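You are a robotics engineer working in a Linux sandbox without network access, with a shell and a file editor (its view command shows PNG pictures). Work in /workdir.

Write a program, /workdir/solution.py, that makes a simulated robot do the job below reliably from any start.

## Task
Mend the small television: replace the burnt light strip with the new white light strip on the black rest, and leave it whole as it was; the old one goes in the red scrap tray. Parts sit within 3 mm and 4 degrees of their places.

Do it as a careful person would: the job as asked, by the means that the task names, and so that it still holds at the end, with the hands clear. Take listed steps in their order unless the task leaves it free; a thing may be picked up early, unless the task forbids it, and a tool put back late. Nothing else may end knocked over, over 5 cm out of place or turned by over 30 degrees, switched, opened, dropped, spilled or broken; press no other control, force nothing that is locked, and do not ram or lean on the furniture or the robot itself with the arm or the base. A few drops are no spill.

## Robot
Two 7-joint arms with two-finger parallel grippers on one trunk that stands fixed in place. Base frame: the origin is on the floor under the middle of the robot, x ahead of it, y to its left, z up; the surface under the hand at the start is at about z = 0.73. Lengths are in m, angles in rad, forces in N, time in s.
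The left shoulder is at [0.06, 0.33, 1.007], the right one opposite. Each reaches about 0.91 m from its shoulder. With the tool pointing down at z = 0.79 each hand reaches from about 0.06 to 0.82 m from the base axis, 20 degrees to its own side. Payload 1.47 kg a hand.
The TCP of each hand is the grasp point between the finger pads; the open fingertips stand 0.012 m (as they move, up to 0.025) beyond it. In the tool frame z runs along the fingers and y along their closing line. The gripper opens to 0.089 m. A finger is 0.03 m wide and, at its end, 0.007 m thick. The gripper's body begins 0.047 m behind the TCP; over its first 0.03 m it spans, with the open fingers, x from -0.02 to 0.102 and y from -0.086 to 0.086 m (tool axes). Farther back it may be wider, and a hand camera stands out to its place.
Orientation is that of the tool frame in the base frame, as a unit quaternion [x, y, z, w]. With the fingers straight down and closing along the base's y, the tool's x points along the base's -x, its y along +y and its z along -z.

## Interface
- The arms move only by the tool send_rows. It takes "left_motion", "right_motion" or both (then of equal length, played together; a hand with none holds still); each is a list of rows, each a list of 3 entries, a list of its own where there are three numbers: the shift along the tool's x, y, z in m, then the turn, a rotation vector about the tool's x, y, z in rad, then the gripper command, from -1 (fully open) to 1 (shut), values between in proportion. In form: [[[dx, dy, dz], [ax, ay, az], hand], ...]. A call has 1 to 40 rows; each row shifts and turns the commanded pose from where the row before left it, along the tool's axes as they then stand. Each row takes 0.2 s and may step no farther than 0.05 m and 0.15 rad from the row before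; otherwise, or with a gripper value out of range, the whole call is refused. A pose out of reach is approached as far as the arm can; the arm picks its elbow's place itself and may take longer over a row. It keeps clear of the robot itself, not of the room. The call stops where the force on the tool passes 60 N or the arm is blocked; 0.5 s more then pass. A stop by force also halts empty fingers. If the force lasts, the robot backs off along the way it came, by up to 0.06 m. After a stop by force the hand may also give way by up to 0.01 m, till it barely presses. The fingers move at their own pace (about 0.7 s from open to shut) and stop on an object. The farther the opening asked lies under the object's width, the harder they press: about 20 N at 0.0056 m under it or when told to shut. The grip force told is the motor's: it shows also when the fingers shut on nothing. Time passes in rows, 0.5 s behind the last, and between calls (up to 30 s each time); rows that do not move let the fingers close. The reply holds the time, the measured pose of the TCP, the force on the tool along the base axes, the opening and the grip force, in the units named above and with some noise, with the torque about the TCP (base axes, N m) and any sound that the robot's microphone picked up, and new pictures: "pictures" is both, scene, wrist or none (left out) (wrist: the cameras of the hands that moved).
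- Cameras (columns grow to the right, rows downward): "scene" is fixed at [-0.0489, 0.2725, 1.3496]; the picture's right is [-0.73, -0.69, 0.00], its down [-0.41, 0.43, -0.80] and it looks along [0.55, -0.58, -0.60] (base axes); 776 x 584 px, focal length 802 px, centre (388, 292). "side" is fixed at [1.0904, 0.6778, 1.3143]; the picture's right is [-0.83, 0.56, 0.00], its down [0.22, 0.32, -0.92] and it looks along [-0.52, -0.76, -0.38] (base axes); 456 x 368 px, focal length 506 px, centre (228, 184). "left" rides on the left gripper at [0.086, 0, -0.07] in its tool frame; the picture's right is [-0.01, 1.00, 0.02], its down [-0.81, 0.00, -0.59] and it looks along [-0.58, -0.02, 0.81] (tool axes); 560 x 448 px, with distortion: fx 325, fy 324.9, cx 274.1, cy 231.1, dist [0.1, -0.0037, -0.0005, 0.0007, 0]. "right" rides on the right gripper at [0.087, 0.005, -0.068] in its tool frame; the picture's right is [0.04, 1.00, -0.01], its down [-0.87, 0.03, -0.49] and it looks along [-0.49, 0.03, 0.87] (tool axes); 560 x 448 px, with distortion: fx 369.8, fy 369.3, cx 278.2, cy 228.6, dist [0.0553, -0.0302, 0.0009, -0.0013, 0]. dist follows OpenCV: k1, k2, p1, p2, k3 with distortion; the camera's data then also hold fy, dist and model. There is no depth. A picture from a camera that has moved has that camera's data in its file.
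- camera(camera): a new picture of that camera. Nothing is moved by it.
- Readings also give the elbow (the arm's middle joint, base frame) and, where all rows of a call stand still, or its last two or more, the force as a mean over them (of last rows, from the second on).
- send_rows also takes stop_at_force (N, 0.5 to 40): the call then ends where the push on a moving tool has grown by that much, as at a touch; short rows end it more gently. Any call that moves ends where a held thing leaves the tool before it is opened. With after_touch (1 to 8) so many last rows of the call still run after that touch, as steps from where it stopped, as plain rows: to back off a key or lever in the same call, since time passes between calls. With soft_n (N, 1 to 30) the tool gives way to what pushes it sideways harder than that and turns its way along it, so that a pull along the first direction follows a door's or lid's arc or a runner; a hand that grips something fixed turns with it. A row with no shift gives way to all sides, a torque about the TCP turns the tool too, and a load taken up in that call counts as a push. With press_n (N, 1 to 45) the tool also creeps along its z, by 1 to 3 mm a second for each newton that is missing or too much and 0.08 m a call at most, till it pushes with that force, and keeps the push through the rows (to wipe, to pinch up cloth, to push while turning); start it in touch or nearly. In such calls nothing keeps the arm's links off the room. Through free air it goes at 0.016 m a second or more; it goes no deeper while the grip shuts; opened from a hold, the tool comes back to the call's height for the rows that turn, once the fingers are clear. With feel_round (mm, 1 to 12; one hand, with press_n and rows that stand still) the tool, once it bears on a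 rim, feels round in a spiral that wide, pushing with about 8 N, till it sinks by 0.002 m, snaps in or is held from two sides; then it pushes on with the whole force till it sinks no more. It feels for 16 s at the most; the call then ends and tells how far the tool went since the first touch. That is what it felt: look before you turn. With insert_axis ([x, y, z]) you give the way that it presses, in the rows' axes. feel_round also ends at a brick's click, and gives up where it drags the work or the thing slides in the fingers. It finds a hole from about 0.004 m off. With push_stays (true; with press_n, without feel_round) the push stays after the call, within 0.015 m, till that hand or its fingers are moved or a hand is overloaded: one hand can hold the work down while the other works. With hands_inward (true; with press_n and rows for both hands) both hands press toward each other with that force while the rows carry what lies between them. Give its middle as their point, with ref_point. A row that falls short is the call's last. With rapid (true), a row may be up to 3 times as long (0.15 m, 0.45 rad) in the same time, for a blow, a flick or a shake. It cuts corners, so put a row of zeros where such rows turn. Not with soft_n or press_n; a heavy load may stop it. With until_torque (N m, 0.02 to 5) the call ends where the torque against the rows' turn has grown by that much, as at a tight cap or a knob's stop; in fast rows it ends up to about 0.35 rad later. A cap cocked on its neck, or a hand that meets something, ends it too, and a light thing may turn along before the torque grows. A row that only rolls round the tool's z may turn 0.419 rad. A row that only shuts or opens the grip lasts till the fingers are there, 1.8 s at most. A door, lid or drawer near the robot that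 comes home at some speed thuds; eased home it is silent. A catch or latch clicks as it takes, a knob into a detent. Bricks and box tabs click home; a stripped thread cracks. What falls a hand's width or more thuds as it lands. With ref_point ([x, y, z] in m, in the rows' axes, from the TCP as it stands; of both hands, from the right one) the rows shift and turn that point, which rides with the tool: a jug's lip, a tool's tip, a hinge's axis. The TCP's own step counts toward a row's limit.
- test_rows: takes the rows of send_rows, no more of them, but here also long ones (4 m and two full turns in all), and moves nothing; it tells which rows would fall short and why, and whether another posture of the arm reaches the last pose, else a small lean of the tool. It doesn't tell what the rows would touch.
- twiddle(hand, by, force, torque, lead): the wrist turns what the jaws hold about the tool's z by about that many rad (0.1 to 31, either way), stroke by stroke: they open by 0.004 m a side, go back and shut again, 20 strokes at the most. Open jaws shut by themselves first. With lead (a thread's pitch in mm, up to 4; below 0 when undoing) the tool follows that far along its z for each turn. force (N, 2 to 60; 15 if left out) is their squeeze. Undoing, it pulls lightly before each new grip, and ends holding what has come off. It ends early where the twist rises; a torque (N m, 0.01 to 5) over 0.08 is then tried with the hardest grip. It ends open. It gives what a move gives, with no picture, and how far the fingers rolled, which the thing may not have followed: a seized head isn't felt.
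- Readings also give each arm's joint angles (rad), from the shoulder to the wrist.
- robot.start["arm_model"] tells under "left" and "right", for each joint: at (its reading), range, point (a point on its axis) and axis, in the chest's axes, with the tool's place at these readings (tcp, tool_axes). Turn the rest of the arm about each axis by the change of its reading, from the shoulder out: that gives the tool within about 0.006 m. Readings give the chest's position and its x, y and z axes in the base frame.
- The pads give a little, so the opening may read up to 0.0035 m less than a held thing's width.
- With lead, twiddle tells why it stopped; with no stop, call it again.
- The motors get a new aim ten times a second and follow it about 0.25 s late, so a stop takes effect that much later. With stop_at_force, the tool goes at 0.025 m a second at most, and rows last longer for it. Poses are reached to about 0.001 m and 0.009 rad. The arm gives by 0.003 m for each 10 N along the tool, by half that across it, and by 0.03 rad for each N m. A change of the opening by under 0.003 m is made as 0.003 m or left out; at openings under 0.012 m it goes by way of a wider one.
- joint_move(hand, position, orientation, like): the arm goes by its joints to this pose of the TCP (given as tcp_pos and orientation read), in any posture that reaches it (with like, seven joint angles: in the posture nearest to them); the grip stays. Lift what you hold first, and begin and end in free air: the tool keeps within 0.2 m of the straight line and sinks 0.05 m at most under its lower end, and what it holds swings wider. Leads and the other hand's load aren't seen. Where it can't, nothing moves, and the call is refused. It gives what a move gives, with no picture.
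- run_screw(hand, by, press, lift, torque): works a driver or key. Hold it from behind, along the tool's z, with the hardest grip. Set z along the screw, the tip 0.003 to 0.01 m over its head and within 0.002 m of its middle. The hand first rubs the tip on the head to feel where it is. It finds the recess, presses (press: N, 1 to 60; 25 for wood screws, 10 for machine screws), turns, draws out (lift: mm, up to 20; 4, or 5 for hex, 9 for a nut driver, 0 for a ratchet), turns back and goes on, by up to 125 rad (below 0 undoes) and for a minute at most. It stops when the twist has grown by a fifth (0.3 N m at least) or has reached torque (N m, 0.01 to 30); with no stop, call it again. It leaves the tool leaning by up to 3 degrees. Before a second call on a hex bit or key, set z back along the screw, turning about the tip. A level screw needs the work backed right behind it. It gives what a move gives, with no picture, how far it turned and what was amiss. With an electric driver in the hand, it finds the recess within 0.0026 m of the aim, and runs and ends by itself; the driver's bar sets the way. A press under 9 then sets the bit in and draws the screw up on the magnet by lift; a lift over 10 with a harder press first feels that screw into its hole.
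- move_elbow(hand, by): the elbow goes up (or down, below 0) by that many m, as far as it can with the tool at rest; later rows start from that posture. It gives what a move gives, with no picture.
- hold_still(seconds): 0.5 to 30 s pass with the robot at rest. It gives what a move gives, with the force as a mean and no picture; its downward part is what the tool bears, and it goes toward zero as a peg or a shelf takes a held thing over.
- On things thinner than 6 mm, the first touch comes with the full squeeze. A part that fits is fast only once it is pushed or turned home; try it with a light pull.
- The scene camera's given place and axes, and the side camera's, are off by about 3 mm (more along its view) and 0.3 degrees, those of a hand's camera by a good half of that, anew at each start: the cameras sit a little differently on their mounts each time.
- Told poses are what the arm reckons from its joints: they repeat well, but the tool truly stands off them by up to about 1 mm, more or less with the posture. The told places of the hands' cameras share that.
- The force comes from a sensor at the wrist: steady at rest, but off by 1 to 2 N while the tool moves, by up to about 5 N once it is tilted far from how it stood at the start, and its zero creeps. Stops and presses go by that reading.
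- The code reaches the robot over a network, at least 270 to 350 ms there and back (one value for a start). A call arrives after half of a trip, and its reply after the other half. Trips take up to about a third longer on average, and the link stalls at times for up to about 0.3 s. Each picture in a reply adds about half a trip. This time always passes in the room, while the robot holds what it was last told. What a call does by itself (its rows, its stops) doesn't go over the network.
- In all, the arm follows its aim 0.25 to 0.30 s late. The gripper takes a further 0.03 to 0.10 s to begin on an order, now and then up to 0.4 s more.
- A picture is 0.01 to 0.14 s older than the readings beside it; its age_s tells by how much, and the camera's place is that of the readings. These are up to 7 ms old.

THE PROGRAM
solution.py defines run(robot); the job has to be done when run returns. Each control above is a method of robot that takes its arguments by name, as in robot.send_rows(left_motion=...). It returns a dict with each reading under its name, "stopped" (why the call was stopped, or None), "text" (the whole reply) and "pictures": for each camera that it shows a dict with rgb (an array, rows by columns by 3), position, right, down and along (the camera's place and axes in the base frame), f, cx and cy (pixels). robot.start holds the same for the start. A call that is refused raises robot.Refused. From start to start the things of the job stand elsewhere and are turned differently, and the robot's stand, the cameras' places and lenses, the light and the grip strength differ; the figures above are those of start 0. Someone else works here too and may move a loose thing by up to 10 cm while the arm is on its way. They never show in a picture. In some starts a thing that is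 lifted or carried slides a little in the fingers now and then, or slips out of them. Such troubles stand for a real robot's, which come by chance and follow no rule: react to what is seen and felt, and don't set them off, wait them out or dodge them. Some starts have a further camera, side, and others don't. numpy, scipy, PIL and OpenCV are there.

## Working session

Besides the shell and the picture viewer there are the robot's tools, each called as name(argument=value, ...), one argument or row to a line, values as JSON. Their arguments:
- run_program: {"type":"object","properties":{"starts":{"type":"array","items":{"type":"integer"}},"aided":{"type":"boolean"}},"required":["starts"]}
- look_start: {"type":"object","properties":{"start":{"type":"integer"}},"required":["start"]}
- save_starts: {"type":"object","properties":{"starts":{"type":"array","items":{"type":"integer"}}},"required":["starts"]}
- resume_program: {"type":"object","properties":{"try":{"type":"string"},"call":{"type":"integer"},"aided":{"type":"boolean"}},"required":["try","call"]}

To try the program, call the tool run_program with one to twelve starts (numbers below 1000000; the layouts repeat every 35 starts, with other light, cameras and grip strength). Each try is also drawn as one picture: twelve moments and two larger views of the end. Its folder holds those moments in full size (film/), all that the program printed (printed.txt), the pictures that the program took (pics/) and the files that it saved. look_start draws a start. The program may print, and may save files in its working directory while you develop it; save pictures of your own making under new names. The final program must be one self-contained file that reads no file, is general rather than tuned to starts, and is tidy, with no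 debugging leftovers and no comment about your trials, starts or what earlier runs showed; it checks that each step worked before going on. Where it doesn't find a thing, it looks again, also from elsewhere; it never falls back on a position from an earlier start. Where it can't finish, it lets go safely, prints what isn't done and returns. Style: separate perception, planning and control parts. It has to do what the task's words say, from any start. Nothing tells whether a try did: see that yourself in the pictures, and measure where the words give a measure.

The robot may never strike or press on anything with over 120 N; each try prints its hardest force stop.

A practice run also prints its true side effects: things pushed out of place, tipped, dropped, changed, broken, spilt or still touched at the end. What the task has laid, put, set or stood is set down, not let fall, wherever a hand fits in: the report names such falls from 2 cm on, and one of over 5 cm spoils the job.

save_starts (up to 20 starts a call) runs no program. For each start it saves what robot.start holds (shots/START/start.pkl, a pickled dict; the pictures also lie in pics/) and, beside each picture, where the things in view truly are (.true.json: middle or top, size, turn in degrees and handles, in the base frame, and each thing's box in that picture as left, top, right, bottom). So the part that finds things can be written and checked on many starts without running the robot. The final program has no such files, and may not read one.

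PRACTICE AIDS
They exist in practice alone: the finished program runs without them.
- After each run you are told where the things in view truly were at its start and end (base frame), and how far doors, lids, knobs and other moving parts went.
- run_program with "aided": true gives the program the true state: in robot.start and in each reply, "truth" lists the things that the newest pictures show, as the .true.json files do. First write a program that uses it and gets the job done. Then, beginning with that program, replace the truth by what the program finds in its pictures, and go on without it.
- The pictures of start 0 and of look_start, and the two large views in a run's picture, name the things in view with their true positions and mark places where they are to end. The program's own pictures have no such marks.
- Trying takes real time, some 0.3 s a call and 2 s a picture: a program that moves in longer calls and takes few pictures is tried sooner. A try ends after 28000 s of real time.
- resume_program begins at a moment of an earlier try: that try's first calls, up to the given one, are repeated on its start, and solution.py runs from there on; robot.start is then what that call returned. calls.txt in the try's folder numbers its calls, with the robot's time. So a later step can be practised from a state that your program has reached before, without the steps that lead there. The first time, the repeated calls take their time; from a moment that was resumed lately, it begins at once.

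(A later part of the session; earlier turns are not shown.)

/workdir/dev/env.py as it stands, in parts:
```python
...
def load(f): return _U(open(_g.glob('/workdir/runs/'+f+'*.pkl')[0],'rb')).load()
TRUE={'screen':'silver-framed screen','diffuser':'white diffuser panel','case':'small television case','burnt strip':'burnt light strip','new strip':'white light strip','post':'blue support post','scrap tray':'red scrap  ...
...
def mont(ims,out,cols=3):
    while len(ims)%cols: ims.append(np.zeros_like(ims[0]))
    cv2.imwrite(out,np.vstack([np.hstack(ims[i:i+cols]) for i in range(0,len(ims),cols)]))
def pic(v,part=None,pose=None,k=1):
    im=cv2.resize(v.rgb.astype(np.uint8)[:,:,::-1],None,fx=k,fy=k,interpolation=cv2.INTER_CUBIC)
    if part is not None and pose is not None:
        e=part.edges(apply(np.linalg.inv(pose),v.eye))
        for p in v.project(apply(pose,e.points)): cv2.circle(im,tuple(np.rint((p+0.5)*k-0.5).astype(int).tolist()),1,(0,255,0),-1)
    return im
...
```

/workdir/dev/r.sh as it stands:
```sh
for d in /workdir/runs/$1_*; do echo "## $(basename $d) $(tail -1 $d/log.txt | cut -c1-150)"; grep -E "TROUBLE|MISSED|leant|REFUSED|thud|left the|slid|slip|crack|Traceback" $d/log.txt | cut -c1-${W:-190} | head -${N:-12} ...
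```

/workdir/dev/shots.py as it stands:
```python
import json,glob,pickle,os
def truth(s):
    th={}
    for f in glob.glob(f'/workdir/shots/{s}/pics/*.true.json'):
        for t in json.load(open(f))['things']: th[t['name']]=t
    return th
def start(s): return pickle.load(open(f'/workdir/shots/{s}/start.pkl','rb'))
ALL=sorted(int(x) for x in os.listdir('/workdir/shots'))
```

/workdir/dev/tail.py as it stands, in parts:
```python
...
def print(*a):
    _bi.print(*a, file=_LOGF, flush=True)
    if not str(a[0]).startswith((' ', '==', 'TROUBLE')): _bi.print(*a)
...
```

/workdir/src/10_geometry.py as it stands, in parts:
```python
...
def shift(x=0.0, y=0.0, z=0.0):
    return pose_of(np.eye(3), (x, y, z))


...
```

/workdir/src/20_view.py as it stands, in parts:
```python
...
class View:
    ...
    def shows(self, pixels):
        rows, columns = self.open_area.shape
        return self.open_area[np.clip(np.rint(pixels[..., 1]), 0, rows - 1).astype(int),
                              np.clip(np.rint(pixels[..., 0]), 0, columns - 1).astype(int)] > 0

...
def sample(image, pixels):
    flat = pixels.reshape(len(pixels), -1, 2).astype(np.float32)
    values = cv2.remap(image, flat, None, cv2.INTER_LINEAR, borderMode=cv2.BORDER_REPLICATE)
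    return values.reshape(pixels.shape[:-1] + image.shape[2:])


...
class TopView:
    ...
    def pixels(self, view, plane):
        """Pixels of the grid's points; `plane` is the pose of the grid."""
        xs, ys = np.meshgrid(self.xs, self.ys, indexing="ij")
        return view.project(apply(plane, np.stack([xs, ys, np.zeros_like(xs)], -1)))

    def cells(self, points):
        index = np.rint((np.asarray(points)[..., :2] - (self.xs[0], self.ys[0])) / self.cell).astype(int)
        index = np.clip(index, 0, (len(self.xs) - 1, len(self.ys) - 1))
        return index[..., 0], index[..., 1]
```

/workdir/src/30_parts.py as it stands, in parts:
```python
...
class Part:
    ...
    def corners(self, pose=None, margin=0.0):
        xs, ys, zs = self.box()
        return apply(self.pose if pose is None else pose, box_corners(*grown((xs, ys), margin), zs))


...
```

run_program(
  starts=[11,12,15,18,19,20,21,22,23,24,25,26],
  aided=true,
)

```text
start 11: the program ran to its end; ended at 469 s after 224 calls; force stops 0; side effects: none; picture: runs/039_start11/film.png
truly, at the start (base frame, m): small television case middle [0.625, 0.103, 0.755], turned -93.0 degrees; white light strip middle [0.443, 0.159, 0.754], turned -73.0 degrees; silver-framed screen middle [0.625, 0.103, 0.782], turned -93.0 degrees; scrap top [0.46, -0.185, 0.74], turned -87.0 degrees; red scrap tray middle [0.46, -0.185, 0.747], turned -87.0 degrees; black rest middle [0.443, 0.159, 0.743], turned -73.0 degrees
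truly, at the end (base frame, m): small television case middle [0.625, 0.105, 0.755], turned -93.0 degrees; white light strip middle [0.588, 0.107, 0.753], turned -93.0 degrees; silver-framed screen middle [0.625, 0.105, 0.782], turned -93.0 degrees; scrap top [0.46, -0.185, 0.74], turned -87.0 degrees; red valve middle [0.696, 0.605, 0.778], turned -104.0 degrees; black metal valve middle [0.691, 0.665, 0.776], turned -44.0 degrees; tall glass valve middle [0.758, 0.612, 0.794], turned -114.0 degrees; gold valve middle [0.685, 0.724, 0.778], turned -74.0 degrees; bulbous glass valve middle [0.746, 0.73, 0.794], turned -59.0 degrees; red scrap tray middle [0.46, -0.185, 0.747], turned -87.0 degrees; backlight leaflet middle [0.903, 0.041, 0.868], turned -85.0 degrees; black rest middle [0.443, 0.159, 0.743], turned -73.0 degrees
END call 224 t469 cpu 35

start 12: the program ran to its end; ended at 442 s after 211 calls; force stops 0; side effects: none; picture: runs/039_start12/film.png
truly, at the start (base frame, m): small television case middle [0.722, 0.12, 0.741], turned -85.0 degrees; white light strip middle [0.545, 0.137, 0.736], turned -90.0 degrees; silver-framed screen middle [0.722, 0.12, 0.771], turned -85.0 degrees; scrap top [0.581, -0.178, 0.725], turned -77.0 degrees; red scrap tray middle [0.581, -0.178, 0.733], turned -77.0 degrees; black rest middle [0.562, 0.118, 0.728], turned -81.0 degrees
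truly, at the end (base frame, m): small television case middle [0.721, 0.12, 0.741], turned -85.0 degrees; white light strip middle [0.681, 0.116, 0.739], turned -84.0 degrees; silver-framed screen middle [0.721, 0.12, 0.771], turned -85.0 degrees; burnt light strip middle [0.582, -0.178, 0.73], turned -77.0 degrees; scrap top [0.582, -0.178, 0.725], turned -77.0 degrees; black rest middle [0.562, 0.118, 0.728], turned -81.0 degrees; red scrap tray middle [0.582, -0.178, 0.733], turned -77.0 degrees
END call 211 t442 cpu 31

start 15: the program ran to its end; ended at 424 s after 141 calls; force stops 0; side effects: none; picture: runs/039_start15/film.png
truly, at the start (base frame, m): small television case middle [0.706, 0.135, 0.749], turned -58.0 degrees; white light strip middle [0.528, 0.066, 0.747], turned 128.0 degrees; silver-framed screen middle [0.706, 0.135, 0.775], turned -58.0 degrees; scrap top [0.677, -0.186, 0.734], turned -54.0 degrees; black rest middle [0.522, 0.088, 0.737], turned -55.0 degrees; red scrap tray middle [0.677, -0.186, 0.741], turned -54.0 degrees; red valve middle [0.545, 0.617, 0.772], turned -79.0 degrees
truly, at the end (base frame, m): small television case middle [0.708, 0.14, 0.749], turned -58.0 degrees; white light strip middle [0.739, 0.16, 0.747], turned -58.0 degrees; white light strip middle [0.528, 0.066, 0.747], turned 128.0 degrees; white diffuser panel middle [0.581, 0.408, 0.767], turned -58.0 degrees; silver-framed screen middle [0.581, 0.408, 0.744], turned -58.0 degrees; blue support post middle [0.716, 0.196, 0.753], turned -58.0 degrees; blue support post middle [0.762, 0.123, 0.753], turned -58.0 degrees; blue support post middle [0.667, 0.206, 0.751], turned -58.0 degrees; blue support post middle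 [0.75, 0.074, 0.751], turned -58.0 degrees; burnt light strip middle [0.677, -0.186, 0.739], turned -54.0 degrees; scrap top [0.677, -0.186, 0.734], turned -54.0 degrees; red scrap tray middle [0.677, -0.186, 0.741], turned -54.0 degrees; black rest middle [0.522, 0.088, 0.737], turned -55.0 degrees
Couldn't fit the new strip: the right hand can't make way.
Couldn't fit the new strip: the right hand can't make way.
Couldn't fit the new strip: the right hand can't make way.
Couldn't fit the new strip: the right hand can't make way.
Couldn't fit the new strip: the right hand can't make way.
Not done: fit the new strip; press on the first post; press on the second post; put back the diffuser; put back the screen; click the screen home
END call 141 t424 cpu 175

start 18: the program ran to its end; ended at 543 s after 281 calls; force stops 0; side effects: vc vision tipped; vc vision was pushed out of place; picture: runs/039_start18/film.png
truly, at the start (base frame, m): small television case middle [0.591, 0.029, 0.748], turned -94.0 degrees; white light strip middle [0.461, 0.09, 0.746], turned -101.0 degrees; silver-framed screen middle [0.591, 0.029, 0.776], turned -94.0 degrees; scrap top [0.433, -0.202, 0.733], turned -88.0 degrees; red scrap tray middle [0.433, -0.202, 0.74], turned -88.0 degrees; black rest middle [0.461, 0.09, 0.735], turned -101.0 degrees
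truly, at the end (base frame, m): small television case middle [0.588, 0.029, 0.748], turned -94.0 degrees; white light strip middle [0.626, 0.026, 0.746], turned -94.0 degrees; silver-framed screen middle [0.588, 0.029, 0.776], turned -94.0 degrees; burnt light strip middle [0.433, -0.203, 0.738], turned -88.0 degrees; scrap top [0.433, -0.202, 0.733], turned -88.0 degrees; black metal valve middle [0.707, 0.531, 0.764], turned -11.0 degrees; tall glass valve middle [0.819, 0.493, 0.79], turned -124.0 degrees; gold valve middle [0.764, 0.62, 0.772], turned -84.0 degrees; backlight leaflet middle [0.809, -0.066, 0.854], turned -95.0 degrees; bulbous glass valve middle [0.828, 0.616, 0.789], turned -69.0 degrees; red scrap tray middle [0.433, -0.202, 0.74], turned -88.0 degrees; black rest middle [0.461, 0.09, 0.735], turned -101.0 degrees
Couldn't press on the first post: the post doesn't go into its seat.
END call 281 t543 cpu 31

start 19: the program ran to its end; ended at 444 s after 215 calls; force stops 0; side effects: none; picture: runs/039_start19/film.png
truly, at the start (base frame, m): small television case middle [0.678, 0.132, 0.759], turned -72.0 degrees; white light strip middle [0.464, 0.151, 0.756], turned 112.0 degrees; silver-framed screen middle [0.678, 0.132, 0.787], turned -72.0 degrees; scrap top [0.566, -0.189, 0.743], turned -83.0 degrees; black rest middle [0.48, 0.151, 0.745], turned -64.0 degrees; red scrap tray middle [0.566, -0.189, 0.751], turned -83.0 degrees
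truly, at the end (base frame, m): small television case middle [0.677, 0.132, 0.759], turned -72.0 degrees; white light strip middle [0.64, 0.12, 0.756], turned 108.0 degrees; silver-framed screen middle [0.677, 0.132, 0.787], turned -72.0 degrees; burnt light strip middle [0.568, -0.191, 0.748], turned -83.0 degrees; scrap top [0.566, -0.189, 0.743], turned -83.0 degrees; red scrap tray middle [0.566, -0.189, 0.751], turned -83.0 degrees; black rest middle [0.48, 0.151, 0.745], turned -64.0 degrees; backlight leaflet middle [0.913, 0.218, 0.863], turned -68.0 degrees
END call 215 t444 cpu 34

start 20: the program ran to its end; ended at 475 s after 239 calls; force stops 0; side effects: none; picture: runs/039_start20/film.png
truly, at the start (base frame, m): small television case middle [0.572, -0.089, 0.757], turned -85.0 degrees; white light strip middle [0.41, 0.044, 0.755], turned 90.0 degrees; silver-framed screen middle [0.572, -0.089, 0.784], turned -85.0 degrees; scrap top [0.388, -0.213, 0.743], turned -87.0 degrees; red scrap tray middle [0.388, -0.213, 0.749], turned -87.0 degrees; black rest middle [0.407, 0.057, 0.744], turned -91.0 degrees
truly, at the end (base frame, m): small television case middle [0.571, -0.095, 0.757], turned -84.0 degrees; white light strip middle [0.608, -0.091, 0.755], turned 96.0 degrees; silver-framed screen middle [0.571, -0.095, 0.784], turned -84.0 degrees; burnt light strip middle [0.389, -0.215, 0.747], turned -87.0 degrees; scrap top [0.388, -0.213, 0.743], turned -87.0 degrees; black rest middle [0.407, 0.057, 0.744], turned -91.0 degrees; red scrap tray middle [0.388, -0.213, 0.749], turned -87.0 degrees; backlight leaflet middle [0.794, -0.008, 0.862], turned -84.0 degrees
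END call 239 t475 cpu 44

start 21: the program ran to its end; ended at 503 s after 249 calls; force stops 0; side effects: none; picture: runs/039_start21/film.png
truly, at the start (base frame, m): small television case middle [0.653, -0.002, 0.756], turned -96.0 degrees; white light strip middle [0.469, 0.059, 0.754], turned 107.0 degrees; silver-framed screen middle [0.653, -0.002, 0.782], turned -96.0 degrees; scrap top [0.477, -0.29, 0.741], turned -103.0 degrees; black rest middle [0.48, 0.057, 0.744], turned -75.0 degrees; red scrap tray middle [0.477, -0.29, 0.748], turned -103.0 degrees
truly, at the end (base frame, m): small television case middle [0.653, -0.003, 0.756], turned -96.0 degrees; white light strip middle [0.689, -0.008, 0.753], turned 84.0 degrees; silver-framed screen middle [0.653, -0.003, 0.782], turned -96.0 degrees; burnt light strip middle [0.479, -0.29, 0.746], turned -103.0 degrees; scrap top [0.477, -0.29, 0.741], turned -103.0 degrees; black rest middle [0.48, 0.057, 0.744], turned -75.0 degrees; red scrap tray middle [0.477, -0.29, 0.748], turned -103.0 degrees
END call 249 t503 cpu 36

start 22: the program ran to its end; ended at 434 s after 220 calls; force stops 0; side effects: none; picture: runs/039_start22/film.png
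truly, at the start (base frame, m): small television case middle [0.569, 0.031, 0.755], turned -92.0 degrees; white light strip middle [0.384, 0.144, 0.753], turned -96.0 degrees; silver-framed screen middle [0.569, 0.031, 0.781], turned -92.0 degrees; scrap top [0.384, -0.23, 0.741], turned -75.0 degrees; red scrap tray middle [0.384, -0.23, 0.748], turned -75.0 degrees; black rest middle [0.396, 0.146, 0.743], turned -94.0 degrees; backlight leaflet middle [0.81, -0.023, 0.86], turned -108.0 degrees; red valve middle [0.712, 0.522, 0.778], turned -114.0 degrees; tall glass valve middle [0.773, 0.518, 0.795], turned -124.0 degrees; black metal valve middle [0.716, 0.581, 0.776], turned -54.0 degrees
truly, at the end (base frame, m): small television case middle [0.569, 0.032, 0.755], turned -92.0 degrees; white light strip middle [0.533, 0.034, 0.753], turned -92.0 degrees; silver-framed screen middle [0.569, 0.032, 0.781], turned -91.0 degrees; burnt light strip middle [0.384, -0.233, 0.746], turned -75.0 degrees; scrap top [0.384, -0.23, 0.741], turned -75.0 degrees; backlight leaflet middle [0.81, -0.023, 0.86], turned -108.0 degrees; black rest middle [0.396, 0.146, 0.743], turned -94.0 degrees; red scrap tray middle [0.384, -0.23, 0.748], turned -75.0 degrees
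END call 220 t434 cpu 35

start 23: the program ran to its end; ended at 541 s after 262 calls; force stops 0; side effects: none; picture: runs/039_start23/film.png
truly, at the start (base frame, m): small television case middle [0.693, -0.198, 0.752], turned -109.0 degrees; white light strip middle [0.531, -0.13, 0.748], turned -85.0 degrees; silver-framed screen middle [0.693, -0.198, 0.782], turned -109.0 degrees; scrap top [0.45, -0.408, 0.736], turned -111.0 degrees; black rest middle [0.531, -0.13, 0.737], turned -85.0 degrees; red scrap tray middle [0.45, -0.408, 0.743], turned -111.0 degrees
truly, at the end (base frame, m): small television case middle [0.696, -0.198, 0.752], turned -110.0 degrees; white light strip middle [0.657, -0.185, 0.75], turned -110.0 degrees; silver-framed screen middle [0.696, -0.198, 0.782], turned -110.0 degrees; burnt light strip middle [0.45, -0.407, 0.741], turned -111.0 degrees; scrap top [0.45, -0.408, 0.736], turned -111.0 degrees; black rest middle [0.531, -0.13, 0.737], turned -85.0 degrees; red scrap tray middle [0.45, -0.408, 0.743], turned -111.0 degrees
END call 262 t541 cpu 39

start 24: the program ran to its end; ended at 471 s after 229 calls; force stops 0; side effects: none; picture: runs/039_start24/film.png
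truly, at the start (base frame, m): small television case middle [0.695, 0.184, 0.744], turned -57.0 degrees; white light strip middle [0.518, 0.103, 0.739], turned 142.0 degrees; silver-framed screen middle [0.695, 0.184, 0.771], turned -57.0 degrees; scrap top [0.695, -0.105, 0.73], turned -64.0 degrees; red scrap tray middle [0.695, -0.105, 0.737], turned -64.0 degrees; black rest middle [0.529, 0.118, 0.732], turned -49.0 degrees
truly, at the end (base frame, m): small television case middle [0.697, 0.182, 0.744], turned -57.0 degrees; white light strip middle [0.667, 0.162, 0.742], turned 123.0 degrees; silver-framed screen middle [0.697, 0.182, 0.771], turned -57.0 degrees; burnt light strip middle [0.695, -0.104, 0.734], turned -61.0 degrees; scrap top [0.695, -0.105, 0.73], turned -64.0 degrees; black rest middle [0.529, 0.118, 0.732], turned -49.0 degrees; yellow cloth middle [0.814, 0.786, 0.748], its own corners [[0.829, 0.701, 0.727], [0.806, 0.777, 0.727], [0.847, 0.906, 0.727], [0.77, 0.759, 0.727]], 18% lying open
END call 229 t471 cpu 32

start 25: the program ran to its end; ended at 475 s after 236 calls; force stops 0; side effects: none; picture: runs/039_start25/film.png
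truly, at the start (base frame, m): small television case middle [0.555, 0.124, 0.752], turned -79.0 degrees; white light strip middle [0.4, 0.194, 0.748], turned -92.0 degrees; silver-framed screen middle [0.555, 0.124, 0.781], turned -79.0 degrees; scrap top [0.405, -0.216, 0.736], turned -85.0 degrees; black rest middle [0.4, 0.194, 0.737], turned -92.0 degrees; red scrap tray middle [0.405, -0.216, 0.743], turned -85.0 degrees; red valve middle [0.618, 0.58, 0.768], turned -131.0 degrees
truly, at the end (base frame, m): small television case middle [0.554, 0.125, 0.752], turned -79.0 degrees; white light strip middle [0.515, 0.117, 0.749], turned -79.0 degrees; silver-framed screen middle [0.554, 0.125, 0.781], turned -79.0 degrees; burnt light strip middle [0.406, -0.219, 0.741], turned -85.0 degrees; scrap top [0.405, -0.216, 0.736], turned -85.0 degrees; red valve middle [0.618, 0.58, 0.768], turned -131.0 degrees; black metal valve middle [0.62, 0.685, 0.772], turned -44.0 degrees; tall glass valve middle [0.742, 0.606, 0.785], turned -95.0 degrees; gold valve middle [0.568, 0.722, 0.768], turned -25.0 degrees; backlight leaflet middle [0.779, 0.108, 0.858], turned -84.0 degrees; white cartridge fuse middle [0.683, 0.692, 0.751], turned -84.0 degrees; bulbous glass valve middle [0.719, 0.788, 0.785], turned -29.0 degrees; red scrap tray middle [0.405, -0.216, 0.743], turned -85.0 degrees; black rest middle [0.4, 0.194, 0.737], turned -92.0 degrees
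END call 236 t474 cpu 38

start 26: the program ran to its end; ended at 503 s after 237 calls; force stops 0; side effects: none; picture: runs/039_start26/film.png
truly, at the start (base frame, m): small television case middle [0.67, 0.106, 0.751], turned -77.0 degrees; white light strip middle [0.496, 0.153, 0.75], turned -56.0 degrees; silver-framed screen middle [0.67, 0.106, 0.778], turned -77.0 degrees; scrap top [0.598, -0.199, 0.737], turned -68.0 degrees; red scrap tray middle [0.598, -0.199, 0.744], turned -68.0 degrees; black rest middle [0.496, 0.153, 0.739], turned -56.0 degrees
truly, at the end (base frame, m): small television case middle [0.671, 0.106, 0.751], turned -77.0 degrees; white light strip middle [0.635, 0.098, 0.749], turned -77.0 degrees; silver-framed screen middle [0.671, 0.106, 0.778], turned -77.0 degrees; burnt light strip middle [0.599, -0.201, 0.742], turned -68.0 degrees; scrap top [0.598, -0.199, 0.737], turned -68.0 degrees; red scrap tray middle [0.598, -0.199, 0.744], turned -68.0 degrees; black rest middle [0.496, 0.153, 0.739], turned -56.0 degrees; backlight leaflet middle [0.849, 0.233, 0.863], turned -77.0 degrees
END call 237 t502 cpu 32
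```

```bash
cd /workdir && N=10 sh dev/r.sh 039 | grep -v "MISSED screen.* 0.79  \]"
```

```text
## 039_start11 END call 224 t469 cpu 35
scr 35.0, scr -0.6, dif -0.6, pos 1.3, pos 0.5, bur 0.3, new 0.2, pos 3.7, pos 3.3, dif 0.4, scr 0.9, 
## 039_start12 END call 211 t442 cpu 31
scr 31.6, scr -1.0, dif -1.1, pos 0.6, pos 0.1, bur -1.2, new 0.6, pos 5.3, pos 5.0, dif 0.8, scr 1.4, 
## 039_start15 END call 141 t424 cpu 175
TROUBLE fit the new strip -> the right hand can't make way
TROUBLE fit the new strip -> the right hand can't make way
TROUBLE fit the new strip -> the right hand can't make way
TROUBLE fit the new strip -> the right hand can't make way
TROUBLE fit the new strip -> the right hand can't make way
scr 36.5, scr 0.6, dif 0.2, pos -0.3, pos -0.1, bur -0.6, 
## 039_start18 END call 281 t543 cpu 31
TROUBLE press on the first post -> the post doesn't go into its seat
scr 32.2, scr -0.3, dif -0.1, pos -0.4, pos -0.6, bur -0.6, new 0.5, pos 7.4, pos 7.3, pos 7.3, pos 7.2, pos 7.1, pos 7.1, pos 7.1, pos 7.0, pos 6.9, pos -0.3, pos 7.3, pos 7.4, pos 7.4, pos 7.2, pos 3.4, pos 4.2, dif 1.1, scr 1.3, 
## 039_start19 END call 215 t444 cpu 34
scr 32.0, scr -0.8, dif -1.1, pos 0.5, pos -0.1, bur -0.4, new 0.3, pos 4.4, pos 4.3, dif 0.7, scr 1.6, 
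## 039_start20 END call 239 t475 cpu 44
     MISSED new strip [0.4106 0.0869 0.7512] [-0.3  0.6 -0.4] size 0.9780 n318 0.54 moved [ 1.  86.6  0.8] ERR [ 0.6 42.9 -1.1] -0.3
     MISSED new strip [ 0.41   -0.0007  0.7523] [-0.3 -2.4  2.2] size 0.9780 n99 0.25 moved [4.  0.3 1.9] ERR [  0.2 -44.8   0.1] -0.3
     MISSED new strip [0.41   0.004  0.7504] [-0.2 -0.6  0.1] size 0.9780 n112 0.53 moved [-0.1  0.9 -0.1] ERR [  0.  -40.   -1.9] -0.2
scr 37.7, scr 2.6, dif 1.8, pos -0.9, pos -1.4, bur 1.0, new 0.6, pos 3.9, pos -0.3, dif 0.2, scr 0.5, 
## 039_start21 END call 249 t503 cpu 36
     MISSED new strip [0.481  0.0193 0.7546] [16.7 -1.3  1. ] size 0.9533 n352 0.44 moved [-0.1  1.6  3.2] ERR [ 12.1 -39.8   3.3] -0.3
     MISSED new strip [0.4693 0.0788 0.773 ] [22.   1.   1.9] size 0.9533 n24 0.15 moved [-0.1 -3.3  3.1] ERR [ 0.3 19.7 21.7] 5.0
scr 29.3, scr -0.7, dif -0.3, pos -1.6, pos -1.1, bur 0.2, new -0.4, pos 5.3, pos 4.9, dif 0.4, scr 1.2, 
## 039_start22 END call 220 t434 cpu 35
scr 33.3, scr 2.4, dif 1.3, pos 0.4, pos 0.4, bur -0.5, new 0.2, pos 1.1, pos 3.4, dif 1.3, scr 2.3, 
## 039_start23 END call 262 t541 cpu 39
     MISSED scrap tray [ 0.4479 -0.4082  0.7534] [-21.1  -0.    0. ] size 1.0827 n200 0.57 moved [-1.4 -3.8  0. ] 
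     MISSED scrap tray [ 0.4515 -0.377   0.7534] [-21.1   0.   -0. ] size 1.0685 n80 0.50 moved [10.5  5.8 -0. ] 
     MISSED scrap tray [ 0.761  -0.1948  0.7534] [-19.3   0.    0. ] size 1.1208 n64 0.52 moved [-3.2 -0.5  0. ] ERR [311.  213.2  -1.6] 1.7
     MISSED scrap tray [ 0.6495 -0.1783  0.7534] [-19.7   0.    0. ] size 1.0905 n59 0.48 moved [ 6.8 -0.1  0. ] ERR [199.5 229.7  -1.6] 1.3
     MISSED scrap tray [ 0.6636 -0.1317  0.7534] [-19.4   0.    0. ] size 1.0903 n60 0.50 moved [1.9 0.1 0. ] ERR [213.6 276.3  -1.6] 1.6
scr 33.9, scr 2.5, dif 1.4, pos -0.8, pos -0.7, bur 1.4, new 0.3, pos 2.7, pos 3.2, dif 1.0, scr 1.5, 
## 039_start24 END call 229 t471 cpu 32
scr 34.0, scr -0.5, dif -0.4, pos 0.3, pos 0.8, bur -0.5, new -0.1, pos 3.9, pos 3.7, dif -0.1, scr 1.6, 
## 039_start25 END call 236 t474 cpu 38
     MISSED case [0.5537 0.1268 0.7701] [10.9  0.   0. ] size 1.0635 n99 0.70 moved [-1.   3.2  0. ] ERR [-0.3  2.8 -2.1] -0.1
scr 34.3, scr 2.6, dif 2.1, pos -0.0, pos -0.6, bur 2.1, new -0.0, pos 7.3, pos 7.4, pos 7.2, pos 7.1, pos 2.7, pos 3.4, dif 0.9, scr 1.0, 
## 039_start26 END call 237 t502 cpu 32
     MISSED scrap tray [ 0.5969 -0.1989  0.7545] [21.4  0.   0. ] size 0.9538 n158 0.59 moved [ 1.  -2.5  0. ] ERR [-1.1  0.1  0. ] -0.6
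     MISSED scrap tray [ 0.5911 -0.202   0.7545] [22.2  0.  -0. ] size 0.9554 n42 0.27 moved [3.1 3.8 0. ] ERR [-6.9 -3.   0. ] 0.2
scr 31.3, scr -0.3, dif 0.5, pos -0.0, pos 0.0, bur -0.4, new 0.2, pos 5.3, pos 3.9, dif -0.5, scr 1.2, 
```

View /workdir/runs/039_start18/film.png

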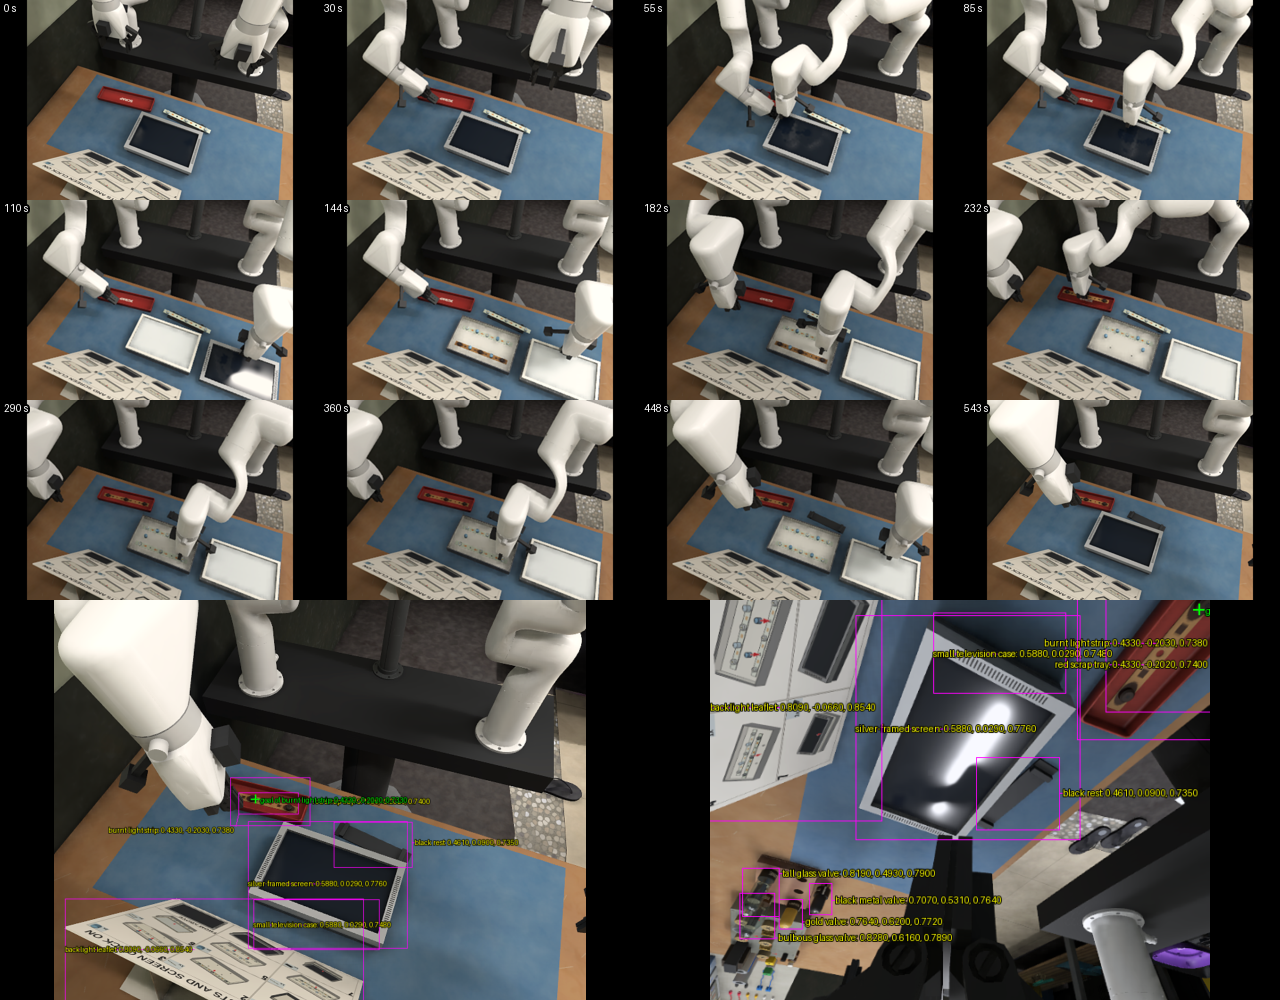

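```bash
cd /workdir && grep -E "heard|^==" runs/039_start18/log.txt | cut -c1-150;  grep -E " (send_|joint) l" runs/039_start18/log.txt | awk '{y=$6+0; if(y>0.3) print}' | cut -c1-130; awk '/== step 9/{f=1} /== step 10/{f=0} f' runs/039_start18/log.txt | grep -E "saw|look" | cut -c1-170;  awk '/== step 9/{f=1} /== step 10/{f=0} f' runs/039_start25/log.txt | grep -E "saw|look|MISS" | cut -c1-170
```

```text
== step 0 find the television: call 0 t0 cpu 1
== step 1 find the new strip and the scrap tray: call 5 t14 cpu 8
== step 2 take off the screen: call 5 t14 cpu 12
  21 send_ l5 t55 p[0.5085, -0.0687, 0.8177] F[-0.06, 2.02, -1.3] w0.0136 q3=0.01 q7=2.20 ['heard: pop']
== step 3 take off the diffuser: call 46 t113 cpu 20
== step 4 tell which strip is burnt: call 62 t147 cpu 22
== step 5 pull the first post: call 65 t152 cpu 23
  73 send_ l21 t172 p[0.6298, 0.0715, 0.7761] F[-0.13, 0.02, 0.51] w0.0140 q3=0.05 q7=-1.20 ['heard: pop']
== step 6 pull the second post: call 80 t182 cpu 23
  87 send_ l21 t199 p[0.6229, -0.0176, 0.7764] F[-0.1, 0.01, 0.7] w0.0140 q3=0.05 q7=-1.06 ['heard: pop']
== step 7 put the burnt strip in the scrap tray: call 94 t209 cpu 24
== step 8 fit the new strip: call 116 t251 cpu 26
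== step 9 press on the first post: call 136 t282 cpu 28
== step 9 press on the first post: call 177 t352 cpu 28
  199 send_ l21 t395 p[0.6284, 0.0715, 0.7719] F[-0.39, 0.29, 0.24] w0.0136 q3=-0.08 q7=1.89 ['heard: snap']
== step 10 press on the second post: call 202 t400 cpu 29
  212 send_ l21 t425 p[0.6232, -0.0184, 0.7727] F[0.06, 0.87, -0.13] w0.0140 q3=-0.07 q7=2.03 ['heard: snap']
== step 11 put back the diffuser: call 215 t430 cpu 29
== step 12 put back the screen: call 237 t463 cpu 30
== step 13 click the screen home: call 257 t497 cpu 31
  278 send_ l5 t536 p[0.5874, 0.0273, 0.8057] F[-3.28, 2.25, 38.73] w0.0000 q3=0.05 q7=2.06 ['heard: snap']
  41 send_ l17 t101 p[0.5358, 0.3343, 0.8246] F[0.3, 0.2, -1.0] w0.0136 q3=-0.25 q7=1.44 
  42 send_ l1 t102 p[0.5355, 0.3346, 0.8246] F[0.0, 0.2, -1.5] w0.0136 q3=-0.25 q7=1.44 
  43 send_ l36 t110 p[0.5361, 0.3349, 0.776] F[0.0, 0.6, 1.0] w0.0136 q3=-0.22 q7=1.38 ['touch']
  44 send_ l2 t112 p[0.5361, 0.3347, 0.776] F[-0.13, 0.21, 0.37] w0.0360 q3=-0.22 q7=1.39 
  45 send_ l3 t113 p[0.5359, 0.3348, 0.836] F[0.2, 0.3, 0.1] w0.0360 q3=-0.25 q7=1.43 
  47 send_ l13 t118 p[0.5579, 0.3309, 0.9416] F[-0.3, 0.0, 0.0] w0.0360 q3=-0.23 q7=0.03 
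  49 send_ l2 t121 p[0.558, 0.3311, 0.9415] F[-0.19, 0.2, 0.1] w0.0312 q3=-0.23 q7=0.03 
  57 send_ l16 t138 p[0.536, 0.3326, 0.8177] F[-0.2, -0.1, -1.5] w0.0088 q3=-0.10 q7=-1.67 
  58 send_ l1 t139 p[0.5357, 0.3325, 0.8176] F[-0.2, 0.0, -1.8] w0.0088 q3=-0.10 q7=-1.67 
  59 send_ l21 t144 p[0.5362, 0.3333, 0.792] F[-0.5, 0.1, -0.8] w0.0088 q3=-0.09 q7=-1.69 ['touch']
  60 send_ l2 t145 p[0.5361, 0.3334, 0.7916] F[0.01, 0.21, 0.17] w0.0304 q3=-0.09 q7=-1.69 
  61 send_ l3 t147 p[0.5357, 0.3333, 0.8515] F[0.0, 0.2, 0.3] w0.0304 q3=-0.10 q7=-1.67 
  67 send_ l2 t157 p[0.5356, 0.3332, 0.8513] F[-0.19, 0.18, 0.4] w0.0276 q3=-0.10 q7=-1.67 
  218 joint l t435 p[0.5353, 0.3333, 0.8752] F[-0.1, 0.9, 0.0] w0.0308 q3=-0.04 q7=1.49 
  219 send_ l1 t436 p[0.5351, 0.3322, 0.8531] F[-0.4, 0.9, -0.2] w0.0308 q3=-0.04 q7=1.49 
  223 send_ l2 t441 p[0.5373, 0.3345, 0.8111] F[-0.1, 0.9, 0.2] w0.0308 q3=-0.04 q7=1.48 
  224 send_ l17 t446 p[0.5371, 0.3343, 0.7902] F[-0.8, 1.0, 0.7] w0.0308 q3=-0.03 q7=1.47 ['touch']
  225 send_ l1 t447 p[0.5371, 0.3343, 0.7913] F[-0.2, 1.0, 0.0] w0.0308 q3=-0.03 q7=1.47 
  226 send_ l2 t448 p[0.537, 0.3344, 0.7913] F[-0.5, 0.98, 0.15] w0.0088 q3=-0.03 q7=1.47 
  239 send_ l9 t468 p[0.5349, 0.3334, 0.8357] F[0.2, 1.1, 0.3] w0.0356 q3=-0.09 q7=1.47 
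  243 send_ l2 t472 p[0.5367, 0.3344, 0.7959] F[-0.2, 0.6, 0.3] w0.0356 q3=-0.09 q7=1.46 
  244 send_ l17 t477 p[0.5368, 0.3347, 0.7746] F[-0.9, 0.9, 0.5] w0.0356 q3=-0.08 q7=1.46 ['touch']
  245 send_ l1 t478 p[0.5358, 0.3341, 0.7758] F[-0.3, 1.1, 0.2] w0.0356 q3=-0.08 q7=1.46 
  246 send_ l2 t479 p[0.5357, 0.3341, 0.7757] F[-0.28, 1.01, 0.14] w0.0136 q3=-0.09 q7=1.47 
  281 send_ l12 t543 p[0.5993, 0.4358, 0.9304] F[-0.2, 0.9, 0.0] w0.0000 q3=-0.21 q7=1.52 
  138 look left
     saw case [0.5882 0.0322 0.767 ] [-3.8 -0.   0. ] size 0.9935 n96 0.71 moved [0.1 4.5 0.2] ERR [0.2 3.2 0.1] 0.2
     saw post [0.5942 0.1068 0.7417] [-4.2  0.   0. ] size 0.9935 n38 1.00 moved [-0.3 -4.3 -0. ] ERR [ 0.2 -0.2 -0.1] -0.2
  176 look left
     saw post [0.5951 0.108  0.7417] [-4.2 -0.1 -0.1] size 0.9935 n38 1.00 moved [ 1.2  1.4 -0. ] ERR [ 0.1 -0.9 -0.2] -25.2
  179 look left
     saw post [0.5949 0.108  0.7417] [-4.2 -0.1 -0.1] size 0.9935 n38 1.00 moved [-0.1 -0.1  0. ] ERR [-0.1 -1.  -0.2] -25.2
  141 look left
     MISSED case [0.5537 0.1268 0.7701] [10.9  0.   0. ] size 1.0635 n99 0.70 moved [-1.   3.2  0. ] ERR [-0.3  2.8 -2.1] -0.1
     saw case [0.5537 0.1268 0.7701] [10.9 -0.   0. ] size 1.0635 n99 0.70 moved [ 0.1 -0.2  0. ] ERR [-0.3  2.8 -2.1] -0.1
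     saw post [0.5398 0.206  0.7423] [10.9  0.   0. ] size 1.0635 n38 1.00 moved [ 0.7 -3.4 -0. ] ERR [ 0.8 -1.  -1.9] -0.1
```

```bash
cd /workdir && python - <<'E'
exec(open('/workdir/dev/env.py').read())
for f in sorted(_g.glob('/workdir/runs/039_start18/v*.pkl')):
    d=load(f[14:-4])
    ts=[(t['name'],t['centre'],t.get('size')) for t in d['truth'] if t['name'] not in TRUE.values() and t['name'] not in('scrap top','black rest','backlight leaflet')]
    if ts: print(f[-8:],ts)
print({k:v['centre'] for k,v in shots.truth(18).items()})
R=load('039_start18/state2_')
b=R.bench
ims=[]
for v in R.survey:
    im=sample(v.rgb,b.grid.pixels(v,shift(z=b.table))).astype(np.uint8)[:,:,::-1].copy()
    im[~v.shows(b.grid.pixels(v,shift(z=b.table)))]=0
    ims.append(im)
R3=load('039_start18/state3_')
m=np.dstack([b.bare_mat*255,b.bare*128,b.bare*128]).astype(np.uint8)
ims.append(m)
for im in ims:
    cv2.polylines(im,[cv2.convexHull(np.column_stack(b.grid.cells(R3.bench.screen.corners())[::-1]).astype(np.int32))],True,(0,255,0))
ims=[cv2.resize(im[::-1,::-1],(448,448)) for im in ims]
mont(ims,'/tmp/m.png',4)
mont([pic(load('039_start18/v%03d'%n)['view']) for n in (46,48,62)],'/tmp/m2.png')
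E
```

```text
Traceback (most recent call last):
  File "<stdin>", line 4, in <module>
KeyError: 'centre'
```

View /tmp/m.png

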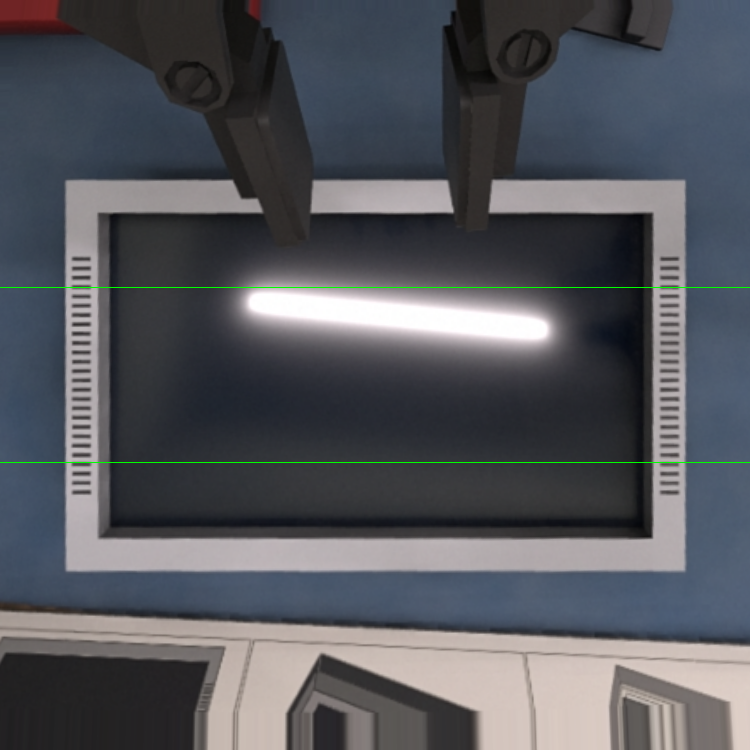

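View /tmp/m2.png

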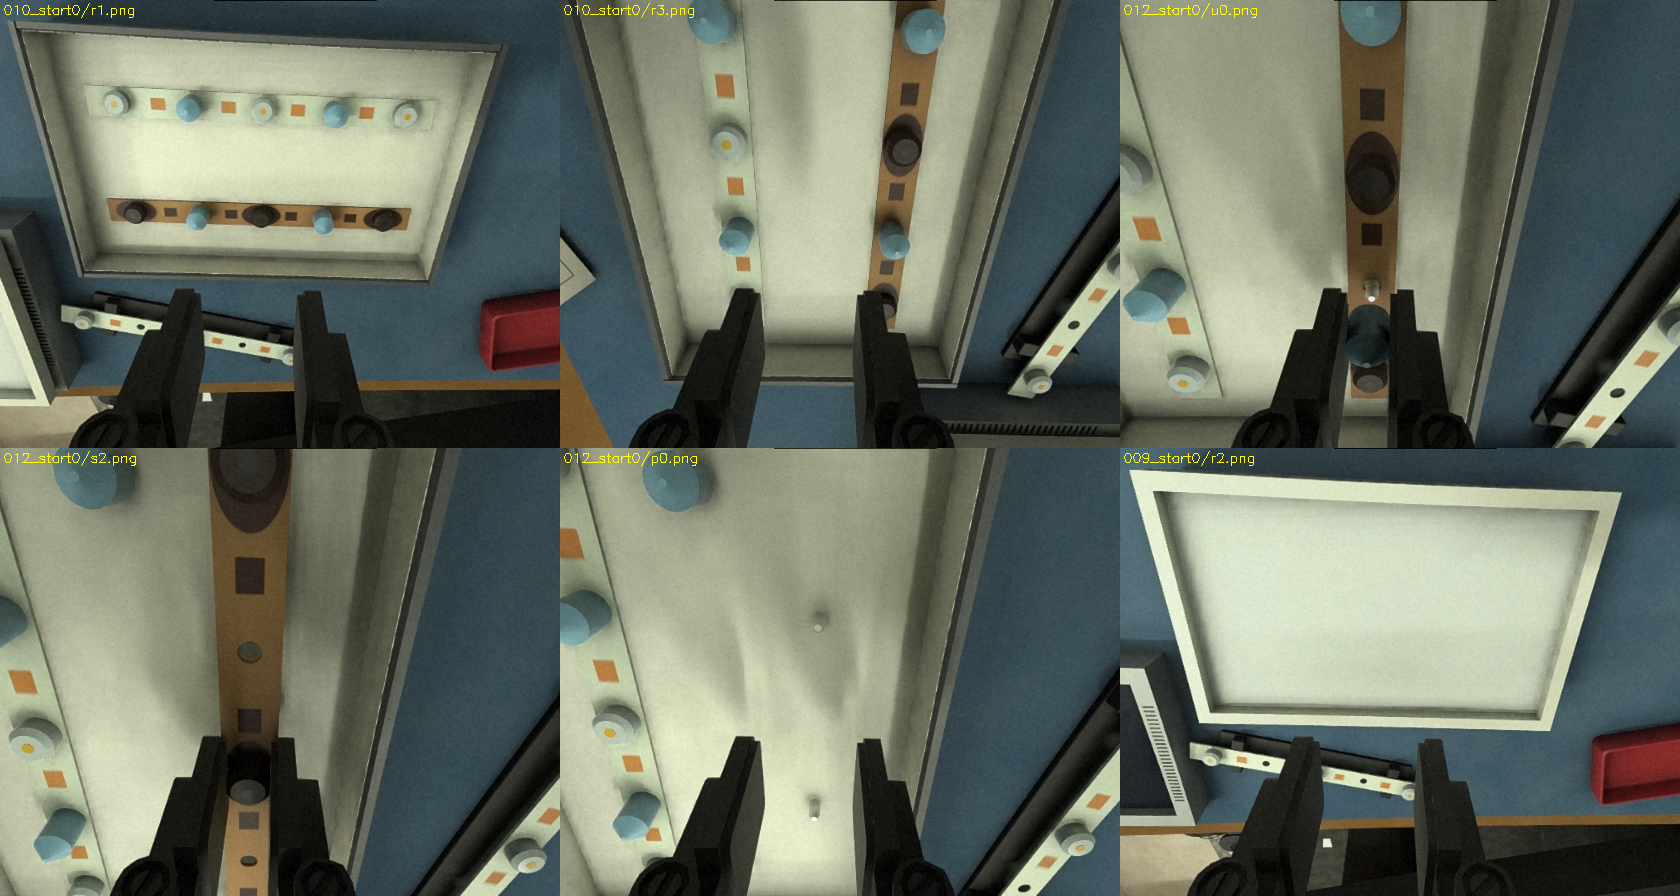

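```bash
cd /workdir && rm -f /tmp/m.png /tmp/m2.png && python - <<'E'
exec(open('/workdir/dev/env.py').read())
for f in sorted(_g.glob('/workdir/runs/039_start18/v*.pkl')):
    d=load(f[14:-4])
    ts=[(t['name'],t.get('centre'),t.get('size')) for t in d['truth'] if 'red valve' in t['name'] or 'black metal' in t['name'] or 'chassis' in t['name']]
    if ts: print(f[-8:],ts)
print({k:v.get('centre') for k,v in shots.truth(18).items()})
R=load('039_start18/state2_')
b=R.bench
ims=[]
for v in R.survey:
    im=sample(v.rgb,b.grid.pixels(v,shift(z=b.table))).astype(np.uint8)[:,:,::-1].copy()
    im[~v.shows(b.grid.pixels(v,shift(z=b.table)))]=0
    ims.append(im)
R3=load('039_start18/state3_')
m=np.dstack([b.bare_mat*255,b.bare*128,b.bare*128]).astype(np.uint8)
ims.append(m)
for im in ims:
    cv2.polylines(im,[cv2.convexHull(np.column_stack(b.grid.cells(R3.bench.screen.corners())[::-1]).astype(np.int32))],True,(0,255,0))
ims=[cv2.resize(im[::-1,::-1],(400,400)) for im in ims]
mont(ims,'/tmp/m.png',4)
mont([pic(load('039_start18/v%03d'%n)['view']) for n in (46,48,62)],'/tmp/m2.png')
print(R3.bench.screen.corners()[::2], b.table)
E
```

```text
v048.pkl [('black metal valve', [0.707, 0.531, 0.764], [0.032, 0.032, 0.07])]
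v062.pkl [('black metal valve', [0.707, 0.531, 0.764], [0.032, 0.032, 0.07])]
v065.pkl [('black metal valve', [0.707, 0.531, 0.764], [0.032, 0.032, 0.07])]
v221.pkl [('black metal valve', [0.707, 0.531, 0.764], [0.032, 0.032, 0.07])]
v222.pkl [('black metal valve', [0.707, 0.531, 0.764], [0.032, 0.032, 0.07])]
v241.pkl [('black metal valve', [0.707, 0.531, 0.764], [0.032, 0.032, 0.07])]
v242.pkl [('black metal valve', [0.707, 0.531, 0.764], [0.032, 0.032, 0.07])]
{'small television case': [0.591, 0.029, 0.748], 'white light strip': [0.461, 0.09, 0.746], 'silver-framed screen': [0.591, 0.029, 0.776], 'scrap': None, 'red scrap tray': [0.433, -0.202, 0.74], 'black rest': [0.461, 0.09, 0.735]}
[[0.5197 0.2038 0.7313]
 [0.5382 0.4668 0.731 ]
 [0.6856 0.1921 0.7294]
 [0.7041 0.4551 0.7291]] 0.7300189399215674
```

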